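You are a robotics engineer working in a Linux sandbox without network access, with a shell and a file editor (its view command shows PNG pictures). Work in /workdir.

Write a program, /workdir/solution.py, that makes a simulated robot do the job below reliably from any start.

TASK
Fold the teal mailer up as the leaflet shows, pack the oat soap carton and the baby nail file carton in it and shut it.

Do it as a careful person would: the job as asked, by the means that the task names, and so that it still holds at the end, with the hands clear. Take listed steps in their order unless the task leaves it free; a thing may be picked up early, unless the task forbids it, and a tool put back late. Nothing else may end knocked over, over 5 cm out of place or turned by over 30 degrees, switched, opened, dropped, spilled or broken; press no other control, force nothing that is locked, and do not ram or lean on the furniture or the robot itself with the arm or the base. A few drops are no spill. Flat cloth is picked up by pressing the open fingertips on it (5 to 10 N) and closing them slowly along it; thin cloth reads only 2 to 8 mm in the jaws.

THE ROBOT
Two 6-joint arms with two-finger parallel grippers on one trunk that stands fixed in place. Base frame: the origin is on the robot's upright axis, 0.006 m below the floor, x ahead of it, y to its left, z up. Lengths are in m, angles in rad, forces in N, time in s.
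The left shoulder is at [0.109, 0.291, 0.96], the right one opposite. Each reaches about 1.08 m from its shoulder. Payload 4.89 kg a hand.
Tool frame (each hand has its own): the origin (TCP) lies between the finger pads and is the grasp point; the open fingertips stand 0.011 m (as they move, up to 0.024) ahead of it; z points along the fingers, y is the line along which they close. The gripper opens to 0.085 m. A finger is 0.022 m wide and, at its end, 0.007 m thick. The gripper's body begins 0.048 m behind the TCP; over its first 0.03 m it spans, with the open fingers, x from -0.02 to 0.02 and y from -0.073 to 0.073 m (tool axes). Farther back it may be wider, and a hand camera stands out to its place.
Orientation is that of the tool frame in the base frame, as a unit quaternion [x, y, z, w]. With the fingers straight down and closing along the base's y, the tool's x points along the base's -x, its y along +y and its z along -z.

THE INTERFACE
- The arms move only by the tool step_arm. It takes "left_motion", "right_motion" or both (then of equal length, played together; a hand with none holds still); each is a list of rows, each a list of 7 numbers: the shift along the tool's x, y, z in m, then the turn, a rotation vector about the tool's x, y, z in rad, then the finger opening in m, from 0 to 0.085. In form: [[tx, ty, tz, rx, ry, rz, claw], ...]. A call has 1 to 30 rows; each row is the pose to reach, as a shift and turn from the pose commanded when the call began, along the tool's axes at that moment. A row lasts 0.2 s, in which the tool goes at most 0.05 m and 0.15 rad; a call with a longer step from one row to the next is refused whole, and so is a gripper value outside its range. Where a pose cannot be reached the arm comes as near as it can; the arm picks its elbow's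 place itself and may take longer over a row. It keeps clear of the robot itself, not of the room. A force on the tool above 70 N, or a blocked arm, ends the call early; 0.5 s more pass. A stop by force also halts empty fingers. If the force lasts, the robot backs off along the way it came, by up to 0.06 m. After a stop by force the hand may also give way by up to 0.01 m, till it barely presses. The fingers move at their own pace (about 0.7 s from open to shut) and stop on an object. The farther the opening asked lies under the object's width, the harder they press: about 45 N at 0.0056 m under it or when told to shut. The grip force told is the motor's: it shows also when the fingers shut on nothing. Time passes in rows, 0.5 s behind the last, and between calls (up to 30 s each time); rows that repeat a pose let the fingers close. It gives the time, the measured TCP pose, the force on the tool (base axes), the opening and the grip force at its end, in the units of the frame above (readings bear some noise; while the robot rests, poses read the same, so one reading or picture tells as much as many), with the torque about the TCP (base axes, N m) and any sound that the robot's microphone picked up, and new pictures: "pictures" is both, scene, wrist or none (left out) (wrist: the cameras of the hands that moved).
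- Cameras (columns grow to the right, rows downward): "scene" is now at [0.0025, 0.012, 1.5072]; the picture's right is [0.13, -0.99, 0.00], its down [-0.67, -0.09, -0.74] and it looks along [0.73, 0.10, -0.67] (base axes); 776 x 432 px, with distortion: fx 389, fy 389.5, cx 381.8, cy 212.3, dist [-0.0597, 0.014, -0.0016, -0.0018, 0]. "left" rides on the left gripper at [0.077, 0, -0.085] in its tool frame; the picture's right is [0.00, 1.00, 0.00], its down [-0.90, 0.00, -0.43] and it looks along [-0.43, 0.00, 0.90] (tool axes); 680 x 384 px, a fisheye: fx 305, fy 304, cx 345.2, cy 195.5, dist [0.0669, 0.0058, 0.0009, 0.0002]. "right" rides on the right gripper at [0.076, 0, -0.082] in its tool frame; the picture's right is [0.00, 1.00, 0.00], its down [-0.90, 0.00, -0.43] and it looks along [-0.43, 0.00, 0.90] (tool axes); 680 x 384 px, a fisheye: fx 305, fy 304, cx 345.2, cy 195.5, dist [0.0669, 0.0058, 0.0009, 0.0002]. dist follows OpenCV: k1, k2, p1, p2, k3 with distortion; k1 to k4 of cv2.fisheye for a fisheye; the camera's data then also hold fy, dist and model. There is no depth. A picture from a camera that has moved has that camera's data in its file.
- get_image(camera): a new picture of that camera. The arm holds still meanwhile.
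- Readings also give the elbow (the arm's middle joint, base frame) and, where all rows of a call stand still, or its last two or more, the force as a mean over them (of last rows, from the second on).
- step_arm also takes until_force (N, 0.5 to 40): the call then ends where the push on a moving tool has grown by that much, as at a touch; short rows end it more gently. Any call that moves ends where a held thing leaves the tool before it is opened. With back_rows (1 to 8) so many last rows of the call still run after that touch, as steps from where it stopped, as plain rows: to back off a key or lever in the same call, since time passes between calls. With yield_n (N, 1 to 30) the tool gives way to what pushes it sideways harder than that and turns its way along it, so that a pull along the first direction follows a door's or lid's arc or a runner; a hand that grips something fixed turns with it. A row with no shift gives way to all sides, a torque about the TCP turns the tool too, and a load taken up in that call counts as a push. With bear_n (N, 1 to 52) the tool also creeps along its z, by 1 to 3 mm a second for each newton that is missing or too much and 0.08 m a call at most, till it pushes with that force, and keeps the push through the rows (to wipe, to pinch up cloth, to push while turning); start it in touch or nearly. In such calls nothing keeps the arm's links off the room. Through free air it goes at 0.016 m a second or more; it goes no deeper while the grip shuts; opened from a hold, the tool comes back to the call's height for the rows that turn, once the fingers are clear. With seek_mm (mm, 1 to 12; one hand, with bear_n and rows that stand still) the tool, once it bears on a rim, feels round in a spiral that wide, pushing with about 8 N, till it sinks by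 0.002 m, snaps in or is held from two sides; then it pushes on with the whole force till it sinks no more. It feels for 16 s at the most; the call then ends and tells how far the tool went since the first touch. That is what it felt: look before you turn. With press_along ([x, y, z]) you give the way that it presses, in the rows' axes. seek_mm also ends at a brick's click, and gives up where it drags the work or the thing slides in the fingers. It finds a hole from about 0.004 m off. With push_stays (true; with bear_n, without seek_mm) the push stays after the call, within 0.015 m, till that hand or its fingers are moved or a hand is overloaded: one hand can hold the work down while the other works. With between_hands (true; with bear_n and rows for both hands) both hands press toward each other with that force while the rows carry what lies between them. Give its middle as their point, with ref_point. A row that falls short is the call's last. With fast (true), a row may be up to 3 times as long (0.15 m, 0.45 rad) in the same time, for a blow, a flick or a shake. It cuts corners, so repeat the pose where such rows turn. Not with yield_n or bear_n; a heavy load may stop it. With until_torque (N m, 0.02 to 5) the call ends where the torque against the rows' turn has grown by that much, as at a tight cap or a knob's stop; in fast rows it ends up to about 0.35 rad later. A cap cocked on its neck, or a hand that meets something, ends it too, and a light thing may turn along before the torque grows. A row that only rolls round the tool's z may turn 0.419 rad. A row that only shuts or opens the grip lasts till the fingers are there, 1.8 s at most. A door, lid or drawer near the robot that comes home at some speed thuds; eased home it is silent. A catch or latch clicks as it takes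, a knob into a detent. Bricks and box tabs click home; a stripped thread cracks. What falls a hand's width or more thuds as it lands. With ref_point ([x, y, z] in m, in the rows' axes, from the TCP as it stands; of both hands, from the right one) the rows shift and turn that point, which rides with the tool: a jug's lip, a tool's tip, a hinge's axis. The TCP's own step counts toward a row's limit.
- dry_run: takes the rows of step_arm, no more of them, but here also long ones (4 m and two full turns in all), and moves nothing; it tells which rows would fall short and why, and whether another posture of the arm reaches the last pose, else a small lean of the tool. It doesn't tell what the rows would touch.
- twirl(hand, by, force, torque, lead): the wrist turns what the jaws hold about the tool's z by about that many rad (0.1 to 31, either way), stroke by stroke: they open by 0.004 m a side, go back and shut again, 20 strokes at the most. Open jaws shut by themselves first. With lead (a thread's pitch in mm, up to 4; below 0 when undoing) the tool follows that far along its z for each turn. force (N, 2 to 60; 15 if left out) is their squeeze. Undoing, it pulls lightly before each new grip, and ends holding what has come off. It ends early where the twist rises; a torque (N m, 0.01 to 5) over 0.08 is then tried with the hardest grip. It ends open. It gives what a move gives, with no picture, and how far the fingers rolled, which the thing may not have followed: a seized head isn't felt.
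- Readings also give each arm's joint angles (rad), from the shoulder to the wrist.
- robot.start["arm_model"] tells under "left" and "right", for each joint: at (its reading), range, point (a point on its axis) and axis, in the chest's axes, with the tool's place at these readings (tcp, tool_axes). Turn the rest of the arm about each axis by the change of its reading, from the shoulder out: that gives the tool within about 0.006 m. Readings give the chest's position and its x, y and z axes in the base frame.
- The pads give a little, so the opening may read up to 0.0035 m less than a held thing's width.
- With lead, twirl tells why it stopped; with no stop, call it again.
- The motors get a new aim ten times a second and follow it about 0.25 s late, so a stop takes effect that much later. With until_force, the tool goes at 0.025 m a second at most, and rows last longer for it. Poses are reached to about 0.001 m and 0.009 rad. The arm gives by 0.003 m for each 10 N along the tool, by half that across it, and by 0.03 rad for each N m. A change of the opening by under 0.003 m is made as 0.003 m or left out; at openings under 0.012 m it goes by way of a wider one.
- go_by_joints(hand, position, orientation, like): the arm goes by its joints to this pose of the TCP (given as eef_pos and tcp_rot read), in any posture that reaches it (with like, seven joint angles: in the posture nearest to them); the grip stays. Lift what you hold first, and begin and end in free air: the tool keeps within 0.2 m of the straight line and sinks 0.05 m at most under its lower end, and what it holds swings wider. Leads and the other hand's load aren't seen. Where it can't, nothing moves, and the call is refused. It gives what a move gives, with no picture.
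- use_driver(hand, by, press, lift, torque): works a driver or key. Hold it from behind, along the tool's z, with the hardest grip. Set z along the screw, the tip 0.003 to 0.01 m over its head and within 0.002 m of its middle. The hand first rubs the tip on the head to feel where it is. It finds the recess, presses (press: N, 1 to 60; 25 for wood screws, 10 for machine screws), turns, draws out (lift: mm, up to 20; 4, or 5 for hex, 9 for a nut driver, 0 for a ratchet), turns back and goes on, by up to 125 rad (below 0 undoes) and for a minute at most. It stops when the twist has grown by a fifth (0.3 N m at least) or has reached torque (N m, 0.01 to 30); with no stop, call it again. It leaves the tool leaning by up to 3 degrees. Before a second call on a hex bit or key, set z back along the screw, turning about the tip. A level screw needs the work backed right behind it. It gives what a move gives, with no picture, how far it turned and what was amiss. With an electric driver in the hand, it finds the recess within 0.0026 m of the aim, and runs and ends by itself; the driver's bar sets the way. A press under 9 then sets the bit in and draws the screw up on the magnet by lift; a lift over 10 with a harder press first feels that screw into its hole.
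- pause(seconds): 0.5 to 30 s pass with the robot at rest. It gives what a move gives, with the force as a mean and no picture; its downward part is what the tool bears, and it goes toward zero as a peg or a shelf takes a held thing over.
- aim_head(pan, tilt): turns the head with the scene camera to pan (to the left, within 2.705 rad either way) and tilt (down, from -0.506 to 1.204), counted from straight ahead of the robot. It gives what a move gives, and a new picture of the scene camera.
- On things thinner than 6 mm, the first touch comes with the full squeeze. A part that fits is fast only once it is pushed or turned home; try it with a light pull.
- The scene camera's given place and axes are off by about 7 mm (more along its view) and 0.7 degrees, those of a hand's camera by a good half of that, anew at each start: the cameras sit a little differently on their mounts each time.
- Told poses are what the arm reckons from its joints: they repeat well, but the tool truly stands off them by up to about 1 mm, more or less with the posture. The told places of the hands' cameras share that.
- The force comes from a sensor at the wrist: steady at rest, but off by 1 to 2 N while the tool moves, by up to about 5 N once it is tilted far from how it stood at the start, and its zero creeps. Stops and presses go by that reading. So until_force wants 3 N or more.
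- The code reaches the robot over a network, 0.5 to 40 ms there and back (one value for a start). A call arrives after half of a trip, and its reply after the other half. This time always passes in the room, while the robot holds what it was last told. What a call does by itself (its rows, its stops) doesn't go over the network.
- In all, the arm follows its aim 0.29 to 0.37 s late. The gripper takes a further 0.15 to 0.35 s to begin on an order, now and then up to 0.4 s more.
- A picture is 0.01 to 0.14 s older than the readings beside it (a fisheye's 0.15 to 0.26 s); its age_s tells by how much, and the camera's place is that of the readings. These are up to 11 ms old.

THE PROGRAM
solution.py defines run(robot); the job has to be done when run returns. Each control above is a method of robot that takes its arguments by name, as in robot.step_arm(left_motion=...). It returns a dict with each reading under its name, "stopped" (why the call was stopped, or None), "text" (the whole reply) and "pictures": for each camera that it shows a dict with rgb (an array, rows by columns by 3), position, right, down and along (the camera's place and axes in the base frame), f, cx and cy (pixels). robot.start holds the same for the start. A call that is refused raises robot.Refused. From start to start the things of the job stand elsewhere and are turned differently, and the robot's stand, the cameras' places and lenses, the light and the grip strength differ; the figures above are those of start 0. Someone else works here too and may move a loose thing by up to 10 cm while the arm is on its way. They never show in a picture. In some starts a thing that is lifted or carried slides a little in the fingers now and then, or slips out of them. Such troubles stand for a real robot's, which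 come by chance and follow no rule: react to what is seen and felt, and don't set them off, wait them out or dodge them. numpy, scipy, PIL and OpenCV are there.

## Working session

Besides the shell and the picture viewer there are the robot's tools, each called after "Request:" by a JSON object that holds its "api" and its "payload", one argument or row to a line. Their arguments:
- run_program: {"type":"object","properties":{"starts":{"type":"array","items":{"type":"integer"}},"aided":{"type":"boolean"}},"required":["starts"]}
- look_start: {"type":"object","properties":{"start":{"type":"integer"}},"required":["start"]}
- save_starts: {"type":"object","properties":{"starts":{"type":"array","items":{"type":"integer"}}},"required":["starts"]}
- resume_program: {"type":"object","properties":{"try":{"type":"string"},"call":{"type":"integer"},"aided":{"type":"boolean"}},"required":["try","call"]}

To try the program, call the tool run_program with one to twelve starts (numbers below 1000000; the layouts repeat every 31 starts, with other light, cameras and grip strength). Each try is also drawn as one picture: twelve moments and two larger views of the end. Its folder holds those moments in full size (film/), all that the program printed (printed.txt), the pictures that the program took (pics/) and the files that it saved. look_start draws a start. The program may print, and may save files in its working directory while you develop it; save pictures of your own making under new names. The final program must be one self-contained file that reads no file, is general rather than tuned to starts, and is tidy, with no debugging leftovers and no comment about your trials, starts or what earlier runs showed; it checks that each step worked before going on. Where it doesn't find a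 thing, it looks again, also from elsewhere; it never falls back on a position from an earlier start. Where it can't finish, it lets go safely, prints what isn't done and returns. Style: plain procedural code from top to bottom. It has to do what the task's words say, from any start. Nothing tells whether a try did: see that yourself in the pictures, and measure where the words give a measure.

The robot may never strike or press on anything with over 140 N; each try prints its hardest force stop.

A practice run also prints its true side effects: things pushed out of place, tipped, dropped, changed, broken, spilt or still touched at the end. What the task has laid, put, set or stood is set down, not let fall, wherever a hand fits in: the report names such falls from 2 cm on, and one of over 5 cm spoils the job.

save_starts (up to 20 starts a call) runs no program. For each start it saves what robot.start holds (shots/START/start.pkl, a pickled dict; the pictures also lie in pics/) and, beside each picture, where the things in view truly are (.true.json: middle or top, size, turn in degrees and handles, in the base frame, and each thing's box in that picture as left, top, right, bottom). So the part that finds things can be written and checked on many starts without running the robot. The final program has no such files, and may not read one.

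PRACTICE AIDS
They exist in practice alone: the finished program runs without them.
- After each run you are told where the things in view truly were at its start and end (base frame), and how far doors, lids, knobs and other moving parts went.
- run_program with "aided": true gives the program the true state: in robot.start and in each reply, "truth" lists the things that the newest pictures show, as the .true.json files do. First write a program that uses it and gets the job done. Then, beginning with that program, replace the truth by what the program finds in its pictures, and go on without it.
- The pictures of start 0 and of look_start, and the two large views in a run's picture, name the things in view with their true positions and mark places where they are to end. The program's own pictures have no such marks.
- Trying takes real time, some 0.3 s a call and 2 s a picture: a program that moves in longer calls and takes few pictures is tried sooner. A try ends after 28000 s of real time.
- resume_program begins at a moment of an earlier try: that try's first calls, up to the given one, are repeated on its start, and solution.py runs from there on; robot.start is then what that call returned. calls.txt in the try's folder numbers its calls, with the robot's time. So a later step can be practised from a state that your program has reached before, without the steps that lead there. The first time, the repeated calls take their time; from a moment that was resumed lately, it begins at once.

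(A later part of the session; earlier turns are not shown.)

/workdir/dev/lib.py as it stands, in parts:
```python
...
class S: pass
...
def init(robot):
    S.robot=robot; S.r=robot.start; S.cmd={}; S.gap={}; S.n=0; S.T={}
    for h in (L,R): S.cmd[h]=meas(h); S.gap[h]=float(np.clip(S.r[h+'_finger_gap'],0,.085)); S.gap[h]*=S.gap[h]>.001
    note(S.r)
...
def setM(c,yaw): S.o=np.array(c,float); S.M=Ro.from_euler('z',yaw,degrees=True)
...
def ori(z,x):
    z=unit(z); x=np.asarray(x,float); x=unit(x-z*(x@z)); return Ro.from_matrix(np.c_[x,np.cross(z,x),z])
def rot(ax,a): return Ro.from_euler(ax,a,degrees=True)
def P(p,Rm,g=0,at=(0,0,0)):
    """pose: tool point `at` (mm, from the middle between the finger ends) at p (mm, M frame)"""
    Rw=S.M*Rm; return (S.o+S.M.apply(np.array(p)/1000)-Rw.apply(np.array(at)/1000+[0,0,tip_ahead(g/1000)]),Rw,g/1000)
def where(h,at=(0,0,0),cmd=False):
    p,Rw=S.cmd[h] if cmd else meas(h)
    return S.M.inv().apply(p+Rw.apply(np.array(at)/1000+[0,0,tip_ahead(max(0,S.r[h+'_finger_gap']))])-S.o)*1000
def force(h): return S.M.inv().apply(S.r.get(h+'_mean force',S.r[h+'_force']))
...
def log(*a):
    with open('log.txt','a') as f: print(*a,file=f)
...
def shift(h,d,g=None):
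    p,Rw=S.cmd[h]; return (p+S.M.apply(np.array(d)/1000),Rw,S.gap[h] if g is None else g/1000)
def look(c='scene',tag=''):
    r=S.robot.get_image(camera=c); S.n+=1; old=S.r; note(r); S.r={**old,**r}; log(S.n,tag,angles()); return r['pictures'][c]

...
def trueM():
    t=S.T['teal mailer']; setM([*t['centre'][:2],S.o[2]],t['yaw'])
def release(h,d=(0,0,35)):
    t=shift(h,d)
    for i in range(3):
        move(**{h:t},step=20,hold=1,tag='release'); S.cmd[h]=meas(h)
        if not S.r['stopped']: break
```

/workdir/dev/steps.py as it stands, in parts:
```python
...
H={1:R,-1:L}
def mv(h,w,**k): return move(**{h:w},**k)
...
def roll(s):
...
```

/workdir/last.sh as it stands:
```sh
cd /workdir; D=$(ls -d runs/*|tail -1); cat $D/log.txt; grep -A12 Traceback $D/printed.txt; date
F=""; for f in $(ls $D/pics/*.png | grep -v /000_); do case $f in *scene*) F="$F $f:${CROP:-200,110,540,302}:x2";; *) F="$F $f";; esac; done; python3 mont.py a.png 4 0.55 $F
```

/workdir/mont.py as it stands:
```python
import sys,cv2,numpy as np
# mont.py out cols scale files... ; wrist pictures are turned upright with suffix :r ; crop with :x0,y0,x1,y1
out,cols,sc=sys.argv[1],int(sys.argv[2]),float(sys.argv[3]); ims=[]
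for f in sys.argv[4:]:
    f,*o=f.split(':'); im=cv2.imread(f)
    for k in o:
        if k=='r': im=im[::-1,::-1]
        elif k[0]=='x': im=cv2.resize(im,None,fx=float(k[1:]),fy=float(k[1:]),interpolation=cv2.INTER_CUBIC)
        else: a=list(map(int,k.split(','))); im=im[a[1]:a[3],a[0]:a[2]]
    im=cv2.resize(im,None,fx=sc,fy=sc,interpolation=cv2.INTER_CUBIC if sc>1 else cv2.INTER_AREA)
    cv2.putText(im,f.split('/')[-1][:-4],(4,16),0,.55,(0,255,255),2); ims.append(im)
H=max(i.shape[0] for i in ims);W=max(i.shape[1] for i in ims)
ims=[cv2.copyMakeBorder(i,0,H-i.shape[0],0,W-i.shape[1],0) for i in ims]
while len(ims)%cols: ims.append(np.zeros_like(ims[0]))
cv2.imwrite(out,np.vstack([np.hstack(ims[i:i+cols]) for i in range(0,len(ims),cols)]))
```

View /workdir/a.png

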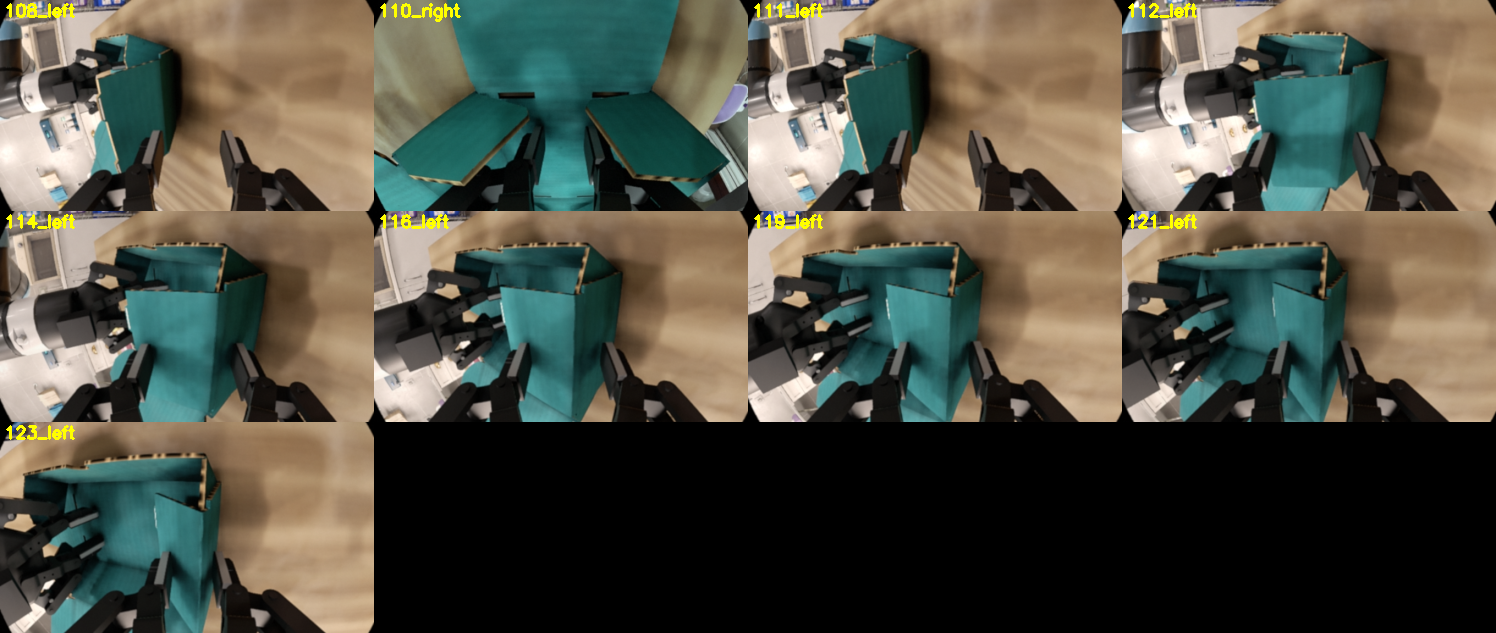

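```bash
cd /workdir
cat >> dev/steps.py <<'EOF'
def square(s,X=95.5,n=11):
    h=H[s]; Rm=ori([0,0,-1],[s,0,0]); g=84
    mv(h,[P([s*X,0,100],Rm,g),P([s*X,0,76],Rm,g)],hold=2,pictures='wrist'); f0=force(h)
    mv(h,P([s*X,0,55],Rm,g),step=3,until_force=4); z=where(h)[2]-n/3.3; Y=0
    top=lambda g:np.sqrt(66**2-(52-g/2)**2)
    for g2 in range(84,17,-6):
        z+=top(g2)-top(g); g=g2
        mv(h,[shift(h,[0,0,0],g),P([s*X,Y,z],Rm,g)],hold=2,tag='sq'); f=force(h)-f0
        z+=np.clip((f[2]-n)/5,-1.5,1.5); Y+=np.clip(f[1]/8,-1,1)
    look(h)
EOF
cat > solution.py <<'EOF'
import sys; sys.path.insert(0,'/workdir/dev')
from steps import *
def run(robot):
    init(robot); S.gap[R]=.03
    setM([0.696,0.079,0.745],-92); look('right'); look('left'); trueM()
    release(R); mv(R,shift(R,[0,0,55]))
    square(1)
    if S.T['teal mailer back wall']['now']>78: roll(-1)
EOF
```

```text
(no output)
```

Request:
{"api": "resume_program", "payload": {
  "try": "023_start17",
  "call": 78,
  "aided": true
}}

```text
start 17: the program ran to its end; ended at 247 s after 35 calls; force stops 0; side effects: gift box right front ear is still touched; gift box right back ear is still touched; gift box left side is still touched; gift box left inner is still touched; picture: runs/025_start17/film.png
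truly, at the start (base frame, m): teal mailer middle [0.696, 0.079, 0.747], turned -92.0 degrees; oat soap carton middle [0.836, -0.267, 0.759], turned 30.0 degrees; teal mailer inside top [0.7, 0.079, 0.748], turned -92.0 degrees; baby nail file carton middle [0.916, -0.221, 0.758], turned 30.0 degrees; teal mailer left inner wall middle [0.702, 0.273, 0.747], turned to -0.0 degrees (shut 90.0, open 0.0); teal mailer left wall top middle [0.701, 0.238, 0.747], turned to -0.0 degrees (shut 90.0, open 0.0); teal mailer left outer wall middle [0.7, 0.204, 0.747], turned to 0.0 degrees (shut 90.0, open 0.0); teal mailer left front ear middle [0.613, 0.196, 0.747], turned to -0.0 degrees (shut 90.0, open 0.0); teal mailer left back ear middle [0.786, 0.191, 0.747], turned to 0.0 degrees (shut 90.0, open 0.0); teal mailer front wall middle [0.608, 0.081, 0.747], turned to -0.0 degrees (shut 90.0, open 0.0); teal mailer right inner wall middle [0.69, -0.115, 0.747], turned to -0.0 degrees (shut 90.0, open 0.0); teal mailer right front ear middle [0.606, -0.034, 0.747], turned to -0.0 degrees (shut 90.0, open 0.0); teal mailer left lid wing middle [0.874, 0.178, 0.747], turned to 0.0 degrees (shut 90.0, open 0.0); teal mailer back wall middle [0.784, 0.076, 0.747], turned to -0.0 degrees (shut 90.0, open 0.0); teal mailer right wall top middle [0.691, -0.081, 0.747], turned to -0.0 degrees (shut 90.0, open 0.0); teal mailer right outer wall middle [0.692, -0.046, 0.747], turned to 0.0 degrees (shut 90.0, open 0.0)
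truly, at the end (base frame, m): teal mailer middle [0.7, 0.099, 0.775], turned -92.0 degrees; oat soap carton middle [0.836, -0.267, 0.759], turned 30.0 degrees; teal mailer inside top [0.704, 0.099, 0.777], turned -92.0 degrees; baby nail file carton middle [0.916, -0.221, 0.758], turned 30.0 degrees; teal mailer left wall top middle [0.703, 0.179, 0.869], turned to 23.9 degrees (shut 90.0, open 0.0); teal mailer left inner wall middle [0.702, 0.153, 0.853], turned to 97.9 degrees (shut 90.0, open 0.0); teal mailer left outer wall middle [0.703, 0.185, 0.835], turned to 78.8 degrees (shut 90.0, open 0.0); teal mailer right back ear middle [0.734, -0.007, 0.775], turned to 65.9 degrees (shut 90.0, open 0.0); teal mailer right front ear middle [0.663, -0.002, 0.776], turned to 72.5 degrees (shut 90.0, open 0.0); teal mailer left front ear middle [0.669, 0.177, 0.833], turned to 88.1 degrees (shut 90.0, open 0.0); teal mailer right outer wall middle [0.697, -0.021, 0.747], turned to 17.7 degrees (shut 90.0, open 0.0); teal mailer right wall top middle [0.696, -0.056, 0.747], turned to 0.1 degrees (shut 90.0, open 0.0); teal mailer left lid wing middle [0.776, 0.14, 0.916], turned to 85.7 degrees (shut 90.0, open 0.0); teal mailer right lid wing middle [0.79, -0.037, 0.846], turned to 0.0 degrees (shut 90.0, open 0.0); teal mailer right inner wall middle [0.694, -0.09, 0.747], turned to 0.0 degrees (shut 90.0, open 0.0); teal mailer front wall middle [0.642, 0.092, 0.805], turned to 86.6 degrees (shut 90.0, open 0.0)
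truly, parts that move: teal mailer left inner wall turns from 90 (shut) to 0 (open) degrees: -0 at the start, -0 to 139.7 on the way, 97.9 at the end; teal mailer left wall top turns from 90 (shut) to 0 (open) degrees: -0 at the start, -0 to 47.5 on the way, 23.9 at the end; teal mailer left outer wall turns from 90 (shut) to 0 (open) degrees: 0 at the start, 0 to 90.5 on the way, 78.8 at the end; teal mailer left front ear turns from 90 (shut) to 0 (open) degrees: -0 at the start, -0 to 90.2 on the way, 88.1 at the end; teal mailer left back ear turns from 90 (shut) to 0 (open) degrees: 0 at the start, 0 to 90.2 on the way, 87.7 at the end; teal mailer front wall turns from 90 (shut) to 0 (open) degrees: -0 at the start, -0 to 92.4 on the way, 86.6 at the end; teal mailer right inner wall turns from 90 (shut) to 0 (open) degrees: -0 at the start, -0 to -0 on the way, 0 at the end; teal mailer right front ear turns from 90 (shut) to 0 (open) degrees: -0 at the start, -0 to 83.7 on the way, 72.5 at the end
```

```bash
cd /workdir && sh last.sh | sed 's/llw=50 //' | cut -c1-250
```

```text
1  bw=60 fw=69 lbe=84 lfe=84 liw=28 low=46 rbe=82 rfe=83
2  bw=60 fw=69 lbe=84 lfe=84 liw=28 low=46 rbe=82 rfe=83
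3 release r[50.6 -2.1 24. ] F[0.4 1.9 -0.2] g30.0 STOP stopped in row 3 (right hand): the held thing left the tool; the commanded pose is now the measured one bw=60 fw=69 lbe=84 lfe=84 liw=28 low=46 rbe=82 rfe=83 M[0. 0. 2.] -91.0 0
4 release r[50.9 -1. 41.4] F[0.2 1.3 -0.5] g30.0  bw=60 fw=69 lbe=84 lfe=84 liw=28 low=46 l=-25 rbe=82 rfe=83 
5  r[50.7 -0.6 96.6] F[0.6 1.4 -0.3] g30.0  bw=60 fw=69 lbe=84 lfe=84 liw=28 low=46 l=-25 rbe=82 rfe=83 
6  r[95.2 0.3 75.7] F[-0.5 0.4 0.3] g83.9  bw=60 fw=69 lfe=84 liw=28 low=46 rbe=82 rfe=83 
7  r[94.8 1. 67.8] F[-0.7 -0.4 2.2] g83.9 STOP bw=60 fw=69 lfe=84 liw=28 low=46 rbe=82 rfe=83 
8 sq r[95.5 -0.4 66.9] F[-0.8 0.1 5.1] g84.2  bw=62 fw=69 lfe=84 liw=28 low=46 rbe=81 rfe=83 
9 sq r[95.7 -0.2 65. ] F[0.7 -0.1 6.6] g77.6  bw=68 fw=75 lbe=84 liw=28 low=46 rbe=81 rfe=82 
10 sq r[95.4 -0.7 62.9] F[0.8 0. 6.5] g71.0  bw=74 fw=80 lbe=84 liw=28 low=46 rbe=81 rfe=83 
11 sq r[95.2 -0.2 61.3] F[0.8 0. 6.3] g65.9  bw=77 fw=84 lbe=84 liw=28 low=46 rbe=81 rfe=84 
12 sq r[95.9 -0.7 59.2] F[0.7 0.2 6.4] g57.3  bw=82 fw=88 lbe=84 liw=28 low=45 rbe=80 rfe=83 
13 sq r[95.7 -0.2 57.8] F[0.8 -0.3 7.5] g53.4  bw=84 fw=91 lbe=84 liw=28 low=44 rbe=80 rfe=83 
14 sq r[95.4 0. 55.7] F[0.6 -0.6 7. ] g47.6  bw=87 fw=89 lbe=84 liw=28 low=44 rbe=80 rfe=83 
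15 sq r[95.4 -0. 53.6] F[0.5 0. 7.2] g41.0  bw=89 fw=92 liw=28 low=43 l=-25 rbe=81 rfe=84 
16 sq r[95.7 -0.7 52. ] F[0.8 -0.6 8.1] g35.9  bw=91 fw=90 liw=28 low=43 l=-26 rbe=80 rfe=83 
17 sq r[95.6 -0.8 49.3] F[0.1 -0.1 9.1] g30.4  bw=92 fw=91 liw=28 low=43 l=-26 rbe=81 rfe=83 
18 sq r[95.4 -0.6 46.6] F[0.8 0.5 10.4] g25.0  bw=92 fw=92 liw=28 low=43 l=-26 rbe=80 rfe=83 
19 sq r[95.2 -1.2 45.4] F[1.3 -0.8 13. ] g17.9  bw=91 fw=92 lbe=87 liw=28 low=43 rbe=81 rfe=83 
20  bw=91 fw=92 lbe=87 liw=28 low=43 l=-26 rbe=81 rfe=83
21 rise l[-94.4 -0.1 90.8] F[-3.  1. -0.3] g60.1  bw=91 fw=92 lbe=89 lfe=89 liw=31 llw=114 low=86 lwt=2 rbe=81 rfe=84 M[0. 0. 3.] -91.0 0
22 135 l[-79.6  0.  80.6] F[-2.1 2.2 0.8] g60.1  bw=91 fw=92 lbe=89 lfe=90 liw=43 llw=141 low=89 lwt=4 rbe=81 rfe=84 M[0. 0. 2.] -91.0 0
23 150 l[-76.1  0.2 72.8] F[-2.  1.8 1.5] g60.1  bw=91 fw=92 lbe=89 lfe=90 liw=57 llw=152 low=87 lwt=7 rbe=81 rfe=84 
24 165 l[-74.8  0.  63.9] F[-1.6 -1.6 2.7] g58.5  bw=91 fw=92 lbe=89 lfe=90 liw=69 llw=156 low=87 lwt=9 rbe=81 rfe=84 
25 180 l[-74.9  0.  57.7] F[-0.9 0.4 1.1] g52.6 STOP stopped in row 3 (left hand): the held thing left the tool; the commanded pose is now the measured one bw=89 fw=91 lbe=89 lfe=90 liw=80 llw=108 low=89 lwt=11 rbe=80 rfe=83 
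26 190 l[-75.  0.3 53.1] F[-0.3 0.1 1.1] g48.8  bw=89 fw=91 lbe=89 lfe=90 liw=90 llw=85 low=89 lwt=12 rbe=81 rfe=84 
27 200 l[-76.6 -0.  48.9] F[-0.3 0.4 1.4] g44.1  bw=89 fw=91 lbe=89 lfe=89 liw=101 llw=85 low=88 lwt=11 rbe=81 rfe=84 
28 210 l[-77.7  0.  45.1] F[0.1 0.7 1.3] g39.4  bw=89 fw=91 lbe=89 lfe=90 liw=111 llw=85 low=89 lwt=10 rbe=81 rfe=84 
29 220 l[-79.4  0.7 42.1] F[-0.1 1.3 2. ] g35.1  bw=89 fw=91 lbe=89 lfe=89 liw=120 llw=85 low=88 lwt=10 rbe=81 rfe=84 
30 230 l[-81.1  0.4 37.9] F[-0.  0.6 1.6] g29.6  bw=89 fw=91 lbe=89 lfe=89 liw=131 llw=85 low=88 lwt=10 rbe=81 rfe=84 
31 240 l[-84.1  0.4 35.6] F[0.6 0.5 1.5] g23.8  bw=89 fw=91 lbe=90 lfe=90 liw=140 llw=85 low=90 lwt=10 rbe=79 rfe=82 M[-1. -0.  2.] -91.0 0
32 250 l[-87.1  0.2 35.2] F[0.7 0. 2.6] g19.9  bw=89 fw=91 lbe=90 lfe=90 liw=138 llw=89 low=90 lwt=19 rbe=78 rfe=80 M[-3.  -0.1  2. ] -91.0 0
33 pinch l[-91.6  0.2 33.3] F[-1.8 -0.3 4.7] g11.7  fw=91 lbe=90 lfe=90 liw=127 llw=106 low=90 lwt=48 rbe=78 rfe=80 
34  l[-89.6 -0.3 31.2] F[1.3 0.5 0.3] g30.4  fw=91 lbe=90 lfe=90 liw=121 llw=108 low=89 lwt=35 rbe=78 rfe=80 
35  l[-89.7  0.4 109.4] F[-0.1 0.6 -0.2] g30.4  lbe=88 lfe=88 liw=98 llw=86 low=79 lwt=24 rbe=66 rfe=72 row=18 M[-20.   -0.3  30. ] -92.0 18
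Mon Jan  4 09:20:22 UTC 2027
```

View /workdir/a.png

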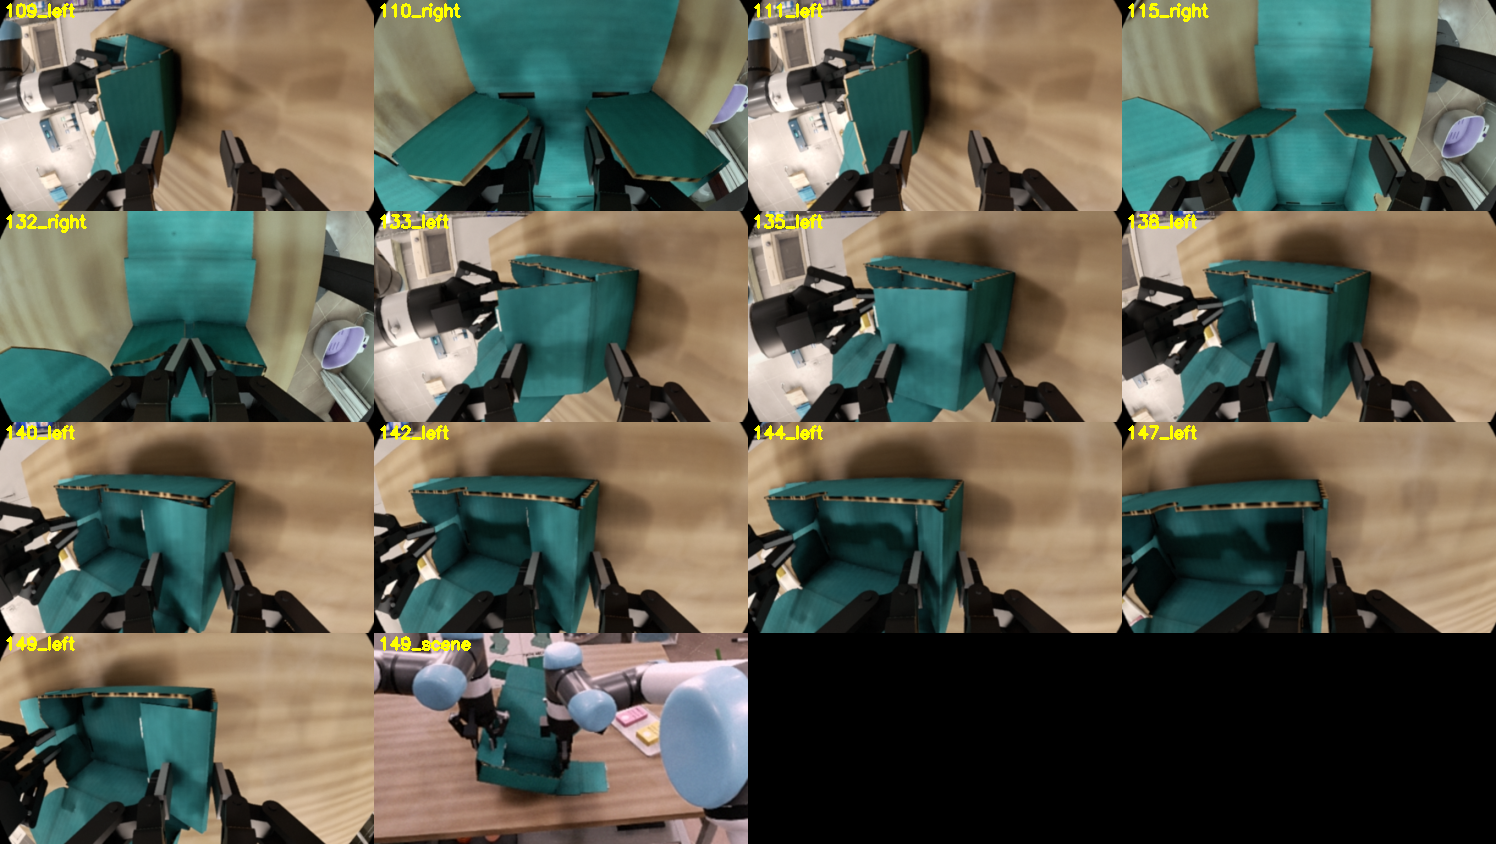

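```bash
cd /workdir
cat > solution.py <<'EOF'
import sys; sys.path.insert(0,'/workdir/dev')
from steps import *
def run(robot):
    init(robot); S.gap[R]=.018; S.gap[L]=.008
    setM([0.696,0.079,0.745],-92); look('right'); look('left'); trueM()
    log(S.r['left_finger_force'])
    for z in (28,25,22,19,16): mv(L,P([-90,0,z],D,8),step=3); log(S.r['left_finger_force'])
    mv(L,P([-90,0,20],D,0),step=3,hold=3); log(S.r['left_finger_force'])
    mv(L,P([-90,0,20],D,20),step=3,hold=3)
    mv(L,P([-90,0,20],D,50),step=3,hold=3,pictures='wrist')
    if S.T['teal mailer left wall top']['now']>80:
        mv(L,P([-90,0,100],D,50)); mv(R,shift(R,[0,0,50]),pictures='both')
EOF
```

```text
(no output)
```

Request:
{"api": "resume_program", "payload": {
  "try": "025_start17",
  "call": 111,
  "aided": true
}}

```text
start 17: the program ran to its end; ended at 254 s after 10 calls; force stops 0; side effects: gift box right front ear is still touched; gift box left dust is still touched; gift box right back ear is still touched; gift box left inner is still touched; picture: runs/026_start17/film.png
truly, at the start (base frame, m): teal mailer middle [0.696, 0.079, 0.747], turned -92.0 degrees; oat soap carton middle [0.836, -0.267, 0.759], turned 30.0 degrees; teal mailer inside top [0.7, 0.079, 0.748], turned -92.0 degrees; baby nail file carton middle [0.916, -0.221, 0.758], turned 30.0 degrees; teal mailer left inner wall middle [0.702, 0.273, 0.747], turned to -0.0 degrees (shut 90.0, open 0.0); teal mailer left wall top middle [0.701, 0.238, 0.747], turned to -0.0 degrees (shut 90.0, open 0.0); teal mailer left outer wall middle [0.7, 0.204, 0.747], turned to 0.0 degrees (shut 90.0, open 0.0); teal mailer left front ear middle [0.613, 0.196, 0.747], turned to -0.0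 degrees (shut 90.0, open 0.0); teal mailer left back ear middle [0.786, 0.191, 0.747], turned to 0.0 degrees (shut 90.0, open 0.0); teal mailer front wall middle [0.608, 0.081, 0.747], turned to -0.0 degrees (shut 90.0, open 0.0); teal mailer right inner wall middle [0.69, -0.115, 0.747], turned to -0.0 degrees (shut 90.0, open 0.0); teal mailer right front ear middle [0.606, -0.034, 0.747], turned to -0.0 degrees (shut 90.0, open 0.0); teal mailer left lid wing middle [0.874, 0.178, 0.747], turned to 0.0 degrees (shut 90.0, open 0.0); teal mailer back wall middle [0.784, 0.076, 0.747], turned to -0.0 degrees (shut 90.0, open 0.0); teal mailer right wall top middle [0.691, -0.081, 0.747], turned to -0.0 degrees (shut 90.0, open 0.0); teal mailer right outer wall middle [0.692, -0.046, 0.747], turned to 0.0 degrees (shut 90.0, open 0.0)
truly, at the end (base frame, m): teal mailer middle [0.699, 0.081, 0.747], turned -91.0 degrees; oat soap carton middle [0.836, -0.267, 0.759], turned 30.0 degrees; teal mailer inside top [0.703, 0.081, 0.748], turned -91.0 degrees; baby nail file carton middle [0.916, -0.221, 0.758], turned 30.0 degrees; teal mailer left outer wall middle [0.701, 0.176, 0.779], turned to 88.5 degrees (shut 90.0, open 0.0); teal mailer left inner wall middle [0.701, 0.158, 0.787], turned to 110.1 degrees (shut 90.0, open 0.0); teal mailer left wall top middle [0.701, 0.174, 0.812], turned to 45.0 degrees (shut 90.0, open 0.0); teal mailer left front ear middle [0.67, 0.172, 0.776], turned to 89.4 degrees (shut 90.0, open 0.0); teal mailer right back ear middle [0.73, -0.014, 0.777], turned to 77.9 degrees (shut 90.0, open 0.0); teal mailer right front ear middle [0.666, -0.012, 0.776], turned to 80.8 degrees (shut 90.0, open 0.0); teal mailer right outer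 wall middle [0.697, -0.043, 0.747], turned to 0.2 degrees (shut 90.0, open 0.0); teal mailer right wall top middle [0.696, -0.078, 0.747], turned to 0.0 degrees (shut 90.0, open 0.0); teal mailer right lid wing middle [0.782, -0.025, 0.858], turned to 0.0 degrees (shut 90.0, open 0.0); teal mailer back wall middle [0.756, 0.08, 0.779], turned to 89.3 degrees (shut 90.0, open 0.0); teal mailer front wall middle [0.643, 0.083, 0.778], turned to 91.3 degrees (shut 90.0, open 0.0); teal mailer right inner wall middle [0.696, -0.113, 0.747], turned to 0.0 degrees (shut 90.0, open 0.0)
truly, parts that move: teal mailer left inner wall turns from 90 (shut) to 0 (open) degrees: -0 at the start, -0 to 139.7 on the way, 110.1 at the end; teal mailer left wall top turns from 90 (shut) to 0 (open) degrees: -0 at the start, -0 to 60.7 on the way, 45 at the end; teal mailer left outer wall turns from 90 (shut) to 0 (open) degrees: 0 at the start, 0 to 90.5 on the way, 88.5 at the end; teal mailer left front ear turns from 90 (shut) to 0 (open) degrees: -0 at the start, -0 to 90.2 on the way, 89.4 at the end; teal mailer left back ear turns from 90 (shut) to 0 (open) degrees: 0 at the start, 0 to 90.2 on the way, 89.4 at the end; teal mailer front wall turns from 90 (shut) to 0 (open) degrees: -0 at the start, -0 to 92.4 on the way, 91.3 at the end; teal mailer right inner wall turns from 90 (shut) to 0 (open) degrees: -0 at the start, -0 to -0 on the way, 0 at the end; teal mailer right front ear turns from 90 (shut) to 0 (open) degrees: -0 at the start, -0 to 83.7 on the way, 80.8 at the end
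```

```bash
cd /workdir && sh last.sh | sed 's/llw=50 //' | cut -c1-250
```

```text
1  fw=91 lbe=90 lfe=90 liw=126 llw=106 low=90 lwt=48 rbe=78 rfe=80
2  fw=91 lbe=90 lfe=90 liw=126 llw=106 low=90 lwt=48 rbe=78 rfe=80
20.9
3  l[-89.1  0.1 33.1] F[-3.5 -2.8 14.4] g10.5  fw=91 lbe=90 lfe=90 liw=124 llw=104 low=90 lwt=52 rbe=78 rfe=80 M[0. 0. 2.] -91.0 0
16.6
4  l[-89.6  0.3 31.5] F[-6.8 -4.4 19.5] g9.4  fw=91 lbe=90 lfe=90 liw=121 llw=102 low=90 lwt=58 rbe=78 rfe=80 
10.3
5  l[-89.7  1.2 28. ] F[-5.9 -0.7 18.1] g9.4  fw=91 lbe=90 lfe=90 liw=120 llw=102 low=90 lwt=60 rbe=78 rfe=80 
9.6
6  l[-89.8  1.7 25.7] F[-5.9 -1.7 18.8] g9.4  bw=89 lbe=90 lfe=90 liw=119 llw=103 low=90 lwt=60 rbe=78 rfe=80 
8.9
7  l[-89.8  1.9 22.9] F[-5.9 -1.2 19. ] g9.4  bw=89 lbe=90 lfe=90 liw=119 llw=103 low=90 lwt=60 rbe=78 rfe=80 
10.2
8  l[-89.1  1.3 22.6] F[-3.9 -0.2 10.6] g9.4  bw=89 lbe=90 lfe=90 liw=119 llw=104 low=90 lwt=61 rbe=78 rfe=81 M[ 1. -1.  2.] -91.0 0
46.9
9  l[-89.1  0.9 23. ] F[1. 0.4 0.1] g19.9  bw=89 lbe=90 lfe=90 liw=119 llw=105 low=90 lwt=52 rbe=78 rfe=81 
10  l[-88.1  0.7 17.9] F[0.5 0.6 1.4] g49.9  bw=89 fw=91 lbe=89 lfe=89 liw=110 low=88 lwt=45 rbe=78 rfe=81 
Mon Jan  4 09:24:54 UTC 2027
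```

```bash
cd /workdir && cat > solution.py <<'EOF'
import sys; sys.path.insert(0,'/workdir/dev')
from steps import *
def run(robot):
    init(robot); S.gap[R]=.018; S.gap[L]=.008
    setM([0.696,0.079,0.745],-92); look('right'); look('left'); trueM()
    mv(L,P([-90,0,28],D,8),step=3,hold=8)
    mv(L,[P([-90,0,32],D,20)]*2+[P([-82,0,32],D,40)]*2+[P([-82,-25,32],D,40)],step=10)
    mv(L,P([-86,-25,80],D,40),step=10,pictures='wrist')
    mv(L,P([-89,-15,76],D,0),hold=3)
    mv(L,P([-89,-15,60],D,0),step=3,until_force=4)
    z=where(L)[2]
    for i in range(10):
        z-=2; mv(L,P([-89,-15,z],D,0)); log(S.r.get('sound'))
        if force(L)[2]>48: break
    mv(L,P([-89,-25,90],D,0),pictures='wrist')
    mv(R,shift(R,[0,0,50]),pictures='both'); mv(R,shift(R,[0,0,20]),pictures='both')
EOF
```

```text
(no output)
```

Request:
{"api": "resume_program", "payload": {
  "try": "025_start17",
  "call": 111,
  "aided": true
}}

```text
start 17: the program ran to its end; ended at 266 s after 20 calls; force stops 0; side effects: gift box left side is still touched; gift box left inner is still touched; picture: runs/027_start17/film.png
truly, at the start (base frame, m): teal mailer middle [0.696, 0.079, 0.747], turned -92.0 degrees; oat soap carton middle [0.836, -0.267, 0.759], turned 30.0 degrees; teal mailer inside top [0.7, 0.079, 0.748], turned -92.0 degrees; baby nail file carton middle [0.916, -0.221, 0.758], turned 30.0 degrees; teal mailer left inner wall middle [0.702, 0.273, 0.747], turned to -0.0 degrees (shut 90.0, open 0.0); teal mailer left wall top middle [0.701, 0.238, 0.747], turned to -0.0 degrees (shut 90.0, open 0.0); teal mailer left outer wall middle [0.7, 0.204, 0.747], turned to 0.0 degrees (shut 90.0, open 0.0); teal mailer left front ear middle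 [0.613, 0.196, 0.747], turned to -0.0 degrees (shut 90.0, open 0.0); teal mailer left back ear middle [0.786, 0.191, 0.747], turned to 0.0 degrees (shut 90.0, open 0.0); teal mailer front wall middle [0.608, 0.081, 0.747], turned to -0.0 degrees (shut 90.0, open 0.0); teal mailer right inner wall middle [0.69, -0.115, 0.747], turned to -0.0 degrees (shut 90.0, open 0.0); teal mailer right front ear middle [0.606, -0.034, 0.747], turned to -0.0 degrees (shut 90.0, open 0.0); teal mailer left lid wing middle [0.874, 0.178, 0.747], turned to 0.0 degrees (shut 90.0, open 0.0); teal mailer back wall middle [0.784, 0.076, 0.747], turned to -0.0 degrees (shut 90.0, open 0.0); teal mailer right wall top middle [0.691, -0.081, 0.747], turned to -0.0 degrees (shut 90.0, open 0.0); teal mailer right outer wall middle [0.692, -0.046, 0.747], turned to 0.0 degrees (shut 90.0, open 0.0)
truly, at the end (base frame, m): teal mailer middle [0.69, 0.09, 0.765], turned -91.0 degrees; oat soap carton middle [0.836, -0.267, 0.759], turned 30.0 degrees; teal mailer inside top [0.694, 0.09, 0.767], turned -91.0 degrees; baby nail file carton middle [0.916, -0.221, 0.758], turned 30.0 degrees; teal mailer left wall top middle [0.691, 0.171, 0.843], turned to 35.4 degrees (shut 90.0, open 0.0); teal mailer left inner wall middle [0.691, 0.165, 0.814], turned to 130.8 degrees (shut 90.0, open 0.0); teal mailer left outer wall middle [0.691, 0.178, 0.809], turned to 90.5 degrees (shut 90.0, open 0.0); teal mailer right lid wing middle [0.773, -0.031, 0.86], turned to 0.0 degrees (shut 90.0, open 0.0); teal mailer left lid wing middle [0.756, 0.155, 0.898], turned to 85.4 degrees (shut 90.0, open 0.0); teal mailer right back ear middle [0.722, -0.012, 0.781], turned to 70.3 degrees (shut 90.0,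 open 0.0); teal mailer right front ear middle [0.657, -0.008, 0.782], turned to 77.9 degrees (shut 90.0, open 0.0); teal mailer front wall middle [0.634, 0.086, 0.796], turned to 91.2 degrees (shut 90.0, open 0.0); teal mailer lid middle [0.775, 0.073, 0.874], turned to -28.5 degrees (shut 90.0, open 0.0); teal mailer back wall middle [0.747, 0.085, 0.796], turned to 89.2 degrees (shut 90.0, open 0.0); teal mailer right outer wall middle [0.688, -0.034, 0.75], turned to 4.6 degrees (shut 90.0, open 0.0); teal mailer right wall top middle [0.688, -0.069, 0.748], turned to 1.3 degrees (shut 90.0, open 0.0)
truly, parts that move: teal mailer left inner wall turns from 90 (shut) to 0 (open) degrees: -0 at the start, -0 to 133.3 on the way, 130.8 at the end; teal mailer left wall top turns from 90 (shut) to 0 (open) degrees: -0 at the start, -0 to 58.2 on the way, 35.4 at the end; teal mailer left outer wall turns from 90 (shut) to 0 (open) degrees: 0 at the start, 0 to 90.5 on the way, 90.5 at the end; teal mailer left front ear turns from 90 (shut) to 0 (open) degrees: -0 at the start, -0 to 90.3 on the way, 90.2 at the end; teal mailer left back ear turns from 90 (shut) to 0 (open) degrees: 0 at the start, 0 to 0 on the way, 0 at the end; teal mailer front wall turns from 90 (shut) to 0 (open) degrees: -0 at the start, -0 to 91.5 on the way, 91.2 at the end; teal mailer right inner wall turns from 90 (shut) to 0 (open) degrees: -0 at the start, -0 to 0.1 on the way, 0.1 at the end; teal mailer right front ear turns from 90 (shut) to 0 (open) degrees: -0 at the start, -0 to 82.3 on the way, 77.9 at the end
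```

```bash
cd /workdir && sh last.sh | grep -v ^None | cut -c1-250
```

```text
1  bw=89 fw=91 liw=126 llw=106 low=90 lwt=48 rbe=78 rfe=80
2  bw=89 fw=91 lfe=90 liw=126 llw=106 low=90 lwt=48 rbe=78 rfe=80
3  l[-89.6  0.3 32.2] F[-4.5 -3. 15.2] g9.7  bw=89 fw=91 lfe=90 liw=121 llw=102 low=90 lwt=58 rbe=78 rfe=80 M[0. 0. 2.] -91.0 0
4  l[-79.6 -25.2 30.7] F[1.6 1.7 0.1] g40.6  bw=90 fw=92 lfe=89 liw=108 llw=98 low=87 lwt=35 rbe=75 rfe=79 M[-1.9 -5.   2. ] -89.0 0
5  l[-83.6 -25.5 77.7] F[-0.  1.5 -0.7] g40.6  fw=92 lfe=89 liw=87 llw=85 low=77 lwt=30 rbe=78 rfe=82 row=6 M[-2.9 -5.1 12. ] -89.0 6
6  l[-87.6 -15.4 74. ] F[-1.5 -0.2 0.2] g9.4  fw=91 lfe=90 liw=133 llw=85 low=90 lwt=29 rbe=77 rfe=80 row=4 M[-3.  -0.1  9. ] -91.0 4
7  l[-87.4 -15.2 59.9] F[-0.  1.1 0.3] g9.4 STOP bw=89 fw=91 lfe=90 liw=131 llw=85 low=90 lwt=34 rbe=79 rfe=82 M[2. 0. 2.] -91.0 0
8  l[-87.8 -15.3 59.8] F[0.8 -1.7 8.7] g9.4  bw=89 fw=91 lfe=90 liw=131 llw=85 low=90 lwt=35 rbe=78 rfe=82 
9  l[-88.1 -15.1 59.6] F[-1.1 -2.3 10.4] g9.4  bw=89 fw=91 lfe=90 liw=131 llw=85 low=90 lwt=36 rbe=78 rfe=82 M[1. 0. 2.] -91.0 0
10  l[-88.3 -14.7 59.5] F[-1.1 -3. 14.6] g9.4  bw=89 fw=91 lfe=90 liw=130 llw=85 low=90 lwt=36 rbe=78 rfe=81 
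11  l[-88.4 -14.7 59.5] F[-0.3 -0. 17.3] g9.4  bw=89 fw=91 lfe=90 liw=130 llw=85 low=90 lwt=37 rbe=78 rfe=81 
12  l[-88.4 -14.7 59.4] F[-0.5 -1.7 21.3] g9.4  bw=89 fw=91 lfe=90 liw=130 llw=85 low=90 lwt=38 rbe=78 rfe=81 
13  l[-88.4 -14.7 59.3] F[-0.7 -1.3 22.9] g9.4  bw=89 fw=91 lfe=90 liw=129 llw=85 low=90 lwt=39 rbe=77 rfe=81 
14  l[-88.4 -14.7 59.1] F[-1.6 -4.3 33. ] g9.4  bw=89 fw=91 lfe=90 liw=129 llw=85 low=90 lwt=41 rbe=77 rfe=81 
15  l[-88.6 -14.7 58.9] F[-1.6 -5.9 32.2] g9.4  bw=89 fw=91 lfe=90 liw=128 llw=85 low=90 lwt=42 rbe=77 rfe=81 
16  l[-88.6 -14.7 58.8] F[-1.3 -5.8 34.5] g9.4  bw=89 fw=91 lfe=90 liw=128 llw=85 low=90 lwt=44 rbe=77 rfe=81 
17  l[-88.7 -14.7 58.6] F[-1.9 -7.2 39. ] g9.4  bw=89 fw=91 lfe=90 liw=127 llw=85 low=90 lwt=45 rbe=77 rfe=81 
18  l[-88.4 -24.8 88.8] F[0.3 2.9 -1.7] g9.7  bw=89 fw=91 liw=131 llw=85 low=90 lwt=34 rbe=71 rfe=78 row=8 M[-9.9 -8.2 18. ] -90.0 9
19  r[98.4 0.4 98.1] F[-0.3 0.2 -0.8] g16.4  bw=89 fw=91 liw=131 llw=85 low=90 lwt=35 l=-28 rbe=70 rfe=78 row=6 rwt=1 M[ -7.8 -10.1  19. ] -91.0 8
20  r[98.5  0.1 118.1] F[-0.6 0.3 0.1] g16.4  bw=89 fw=91 liw=131 llw=85 low=90 lwt=35 l=-28 rbe=70 rfe=78 row=5 rwt=1 M[ -7.8 -10.1  20. ] -91.0 8
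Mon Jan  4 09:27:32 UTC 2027
```

```bash
cd /workdir && cat > solution.py <<'EOF'
import sys; sys.path.insert(0,'/workdir/dev')
from steps import *
def run(robot):
    init(robot); S.gap[R]=.018; S.gap[L]=.008
    setM([0.696,0.079,0.745],-92); look('right'); look('left'); trueM()
    mv(L,P([-90,0,28],D,8),step=3,hold=2)
    T=rot('x',38)*D
    mv(L,[P([-90,0,32],D,15)]*3+[P([-90,33,28],T,15)],step=10,pictures='wrist')
    mv(L,P([-90,33,28],T,11),hold=4)
    mv(L,P([-90,33,11],T,11),step=2,until_force=15,pictures='wrist')
    z=where(L)[2]
    for i in range(10):
        z-=2; mv(L,P([-90,33,z],T,11))
        if force(L)[2]>48: break
    mv(L,[P([-90,33,25],T,11)]*2+[P([-90,33,25],T,20)]*2+[P([-65,33,25],T,80)],hold=3,pictures='wrist')
    mv(L,P([-65,0,90],T,80),pictures='wrist')
    mv(R,shift(R,[0,0,50]),pictures='both'); mv(R,shift(R,[0,0,20]),pictures='both')
EOF
```

```text
(no output)
```

Request:
{"api": "resume_program", "payload": {
  "try": "025_start17",
  "call": 111,
  "aided": true
}}

```text
start 17: the program ran to its end; ended at 267 s after 20 calls; force stops 0; side effects: none; picture: runs/028_start17/film.png
truly, at the start (base frame, m): teal mailer middle [0.696, 0.079, 0.747], turned -92.0 degrees; oat soap carton middle [0.836, -0.267, 0.759], turned 30.0 degrees; teal mailer inside top [0.7, 0.079, 0.748], turned -92.0 degrees; baby nail file carton middle [0.916, -0.221, 0.758], turned 30.0 degrees; teal mailer left inner wall middle [0.702, 0.273, 0.747], turned to -0.0 degrees (shut 90.0, open 0.0); teal mailer left wall top middle [0.701, 0.238, 0.747], turned to -0.0 degrees (shut 90.0, open 0.0); teal mailer left outer wall middle [0.7, 0.204, 0.747], turned to 0.0 degrees (shut 90.0, open 0.0); teal mailer left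 front ear middle [0.613, 0.196, 0.747], turned to -0.0 degrees (shut 90.0, open 0.0); teal mailer left back ear middle [0.786, 0.191, 0.747], turned to 0.0 degrees (shut 90.0, open 0.0); teal mailer front wall middle [0.608, 0.081, 0.747], turned to -0.0 degrees (shut 90.0, open 0.0); teal mailer right inner wall middle [0.69, -0.115, 0.747], turned to -0.0 degrees (shut 90.0, open 0.0); teal mailer right front ear middle [0.606, -0.034, 0.747], turned to -0.0 degrees (shut 90.0, open 0.0); teal mailer left lid wing middle [0.874, 0.178, 0.747], turned to 0.0 degrees (shut 90.0, open 0.0); teal mailer back wall middle [0.784, 0.076, 0.747], turned to -0.0 degrees (shut 90.0, open 0.0); teal mailer right wall top middle [0.691, -0.081, 0.747], turned to -0.0 degrees (shut 90.0, open 0.0); teal mailer right outer wall middle [0.692, -0.046, 0.747], turned to 0.0 degrees (shut 90.0, open 0.0)
truly, at the end (base frame, m): teal mailer middle [0.711, 0.071, 0.747], turned -96.0 degrees; oat soap carton middle [0.836, -0.267, 0.759], turned 30.0 degrees; teal mailer inside top [0.715, 0.07, 0.748], turned -96.0 degrees; baby nail file carton middle [0.916, -0.221, 0.758], turned 30.0 degrees; teal mailer left inner wall middle [0.722, 0.174, 0.814], turned to 74.8 degrees (shut 90.0, open 0.0); teal mailer left front ear middle [0.68, 0.167, 0.782], turned to 83.8 degrees (shut 90.0, open 0.0); teal mailer left wall top middle [0.724, 0.202, 0.8], turned to 33.5 degrees (shut 90.0, open 0.0); teal mailer left outer wall middle [0.722, 0.183, 0.772], turned to 51.7 degrees (shut 90.0, open 0.0); teal mailer left back ear middle [0.766, 0.158, 0.785], turned to 83.5 degrees (shut 90.0, open 0.0); teal mailer front wall middle [0.647, 0.077, 0.777], turned to 75.0 degrees (shut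 90.0, open 0.0); teal mailer right front ear middle [0.662, -0.018, 0.782], turned to 82.8 degrees (shut 90.0, open 0.0); teal mailer right back ear middle [0.748, -0.03, 0.784], turned to 76.1 degrees (shut 90.0, open 0.0); teal mailer left lid wing middle [0.831, 0.143, 0.856], turned to 85.2 degrees (shut 90.0, open 0.0); teal mailer back wall middle [0.78, 0.064, 0.776], turned to 66.0 degrees (shut 90.0, open 0.0); teal mailer right lid wing middle [0.827, -0.047, 0.838], turned to 0.0 degrees (shut 90.0, open 0.0); teal mailer right outer wall middle [0.699, -0.054, 0.747], turned to 0.6 degrees (shut 90.0, open 0.0)
truly, parts that move: teal mailer left inner wall turns from 90 (shut) to 0 (open) degrees: -0 at the start, -0 to 126.6 on the way, 74.8 at the end; teal mailer left wall top turns from 90 (shut) to 0 (open) degrees: -0 at the start, -0 to 65.3 on the way, 33.5 at the end; teal mailer left outer wall turns from 90 (shut) to 0 (open) degrees: 0 at the start, 0 to 90.5 on the way, 51.7 at the end; teal mailer left front ear turns from 90 (shut) to 0 (open) degrees: -0 at the start, -0 to 90.2 on the way, 83.8 at the end; teal mailer left back ear turns from 90 (shut) to 0 (open) degrees: 0 at the start, 0 to 83.5 on the way, 83.5 at the end; teal mailer front wall turns from 90 (shut) to 0 (open) degrees: -0 at the start, -0 to 92.4 on the way, 75 at the end; teal mailer right inner wall turns from 90 (shut) to 0 (open) degrees: -0 at the start, -0 to -0 on the way, 0 at the end; teal mailer right front ear turns from 90 (shut) to 0 (open) degrees: -0 at the start, -0 to 88.4 on the way, 82.8 at the end
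```

```bash
cd /workdir && sh last.sh | grep -v ^None | cut -c1-250
```

```text
1  bw=89 fw=91 liw=126 llw=106 low=90 lwt=48 rbe=78 rfe=80
2  bw=89 fw=91 lfe=90 liw=126 llw=106 low=90 lwt=48 rbe=78 rfe=80
3  l[-89.5  0.3 32.5] F[-3.8 -2.9 14.7] g10.1  bw=89 fw=91 lfe=90 liw=122 llw=102 low=90 lwt=56 rbe=78 rfe=80 M[0. 0. 2.] -91.0 0
4  l[-88.9 31.9 29.8] F[-3.1 -0.3 4.2] g15.2  bw=90 fw=91 liw=126 llw=85 low=90 lwt=47 rbe=76 rfe=77 M[-1.2 12.   2. ] -97.0 0
5  l[-88.7 32.1 28.9] F[-2.6 -1.4 3.7] g12.1  bw=90 fw=91 liw=123 llw=85 low=90 lwt=54 rbe=76 rfe=76 M[-0.2 14.   2. ] -96.0 0
6  l[-87.3 32.2 20.7] F[-0.5 0.4 -1.3] g12.9 STOP stopped in row 4 (left hand): the held thing left the tool; the commanded pose is now the measured one bw=82 fw=91 liw=123 llw=85 low=90 lwt=53 rbe=76 rfe=75 M[ 0.8 14.   2. ] -95.0 0
7  l[-89.6 32.8 20.4] F[1.3 -0.9 1.2] g12.1  bw=82 fw=91 liw=122 llw=85 low=90 lwt=55 rbe=76 rfe=74 M[-0.3 15.   2. ] -94.0 0
8  l[-90.  32.9 20.2] F[1.5 -2.1 2.8] g11.7  bw=82 fw=91 liw=121 llw=85 low=90 lwt=57 rbe=76 rfe=74 
9  l[-89.7 33.3 19.7] F[-1. -2.5 7.5] g11.7  bw=82 fw=91 liw=120 llw=85 low=90 lwt=58 rbe=76 rfe=74 
10  l[-89.6 33.2 19.3] F[-1.3 -3.3 11.7] g11.7  bw=82 fw=91 liw=120 llw=85 low=90 lwt=58 rbe=76 rfe=74 
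11  l[-89.6 33.2 19.2] F[-1.4 -3.1 13.8] g11.7  bw=82 fw=91 liw=120 llw=85 low=90 lwt=59 rbe=76 rfe=74 
12  l[-89.6 33.  18.8] F[-1.5 -3.1 18.3] g11.7  bw=82 fw=91 liw=119 llw=85 low=90 lwt=60 rbe=76 rfe=74 
13  l[-89.7 33.  18.1] F[-1.6 -2.9 22.6] g11.7  bw=82 fw=91 liw=118 llw=85 low=90 lwt=62 rbe=76 rfe=74 
14  l[-89.9 33.  17.9] F[-1.3 -3.1 25.1] g11.7  bw=82 fw=91 liw=117 llw=85 low=90 lwt=63 rbe=76 rfe=74 
15  l[-89.9 32.9 17.6] F[-1.4 -3.3 29.5] g11.7  bw=82 fw=91 liw=115 llw=85 low=90 lwt=64 rbe=76 rfe=74 
16  l[-89.8 32.8 17.4] F[-2.1 -3.7 33.4] g11.7  bw=82 fw=91 liw=114 llw=85 low=90 lwt=65 rbe=76 rfe=74 
17  l[-66.4 34.  28.4] F[-4.9 0.8 5.5] g80.0  bw=80 fw=92 liw=82 llw=85 low=90 lwt=49 rbe=76 rfe=88 M[12.7 17.2  2. ] -97.0 0
18  l[-64.3  1.2 89.8] F[0.2 2.1 -2.4] g80.0  bw=66 fw=92 lbe=84 lfe=88 liw=75 low=52 lwt=34 rbe=76 rfe=87 M[10.8 12.2  2. ] -96.0 0
19  r[97.6 0.5 99.8] F[0.6 0.7 -0.4] g16.4  bw=66 fw=75 lbe=84 lfe=84 liw=75 llw=85 low=52 lwt=34 rbe=76 rfe=83 M[10.8 11.2  2. ] -96.0 0
20  r[98.2  0.4 119.6] F[-0.2 0.3 0.1] g16.4  bw=66 fw=75 lbe=84 lfe=84 liw=75 llw=85 low=52 lwt=34 rbe=76 rfe=83 
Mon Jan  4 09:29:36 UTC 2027
```

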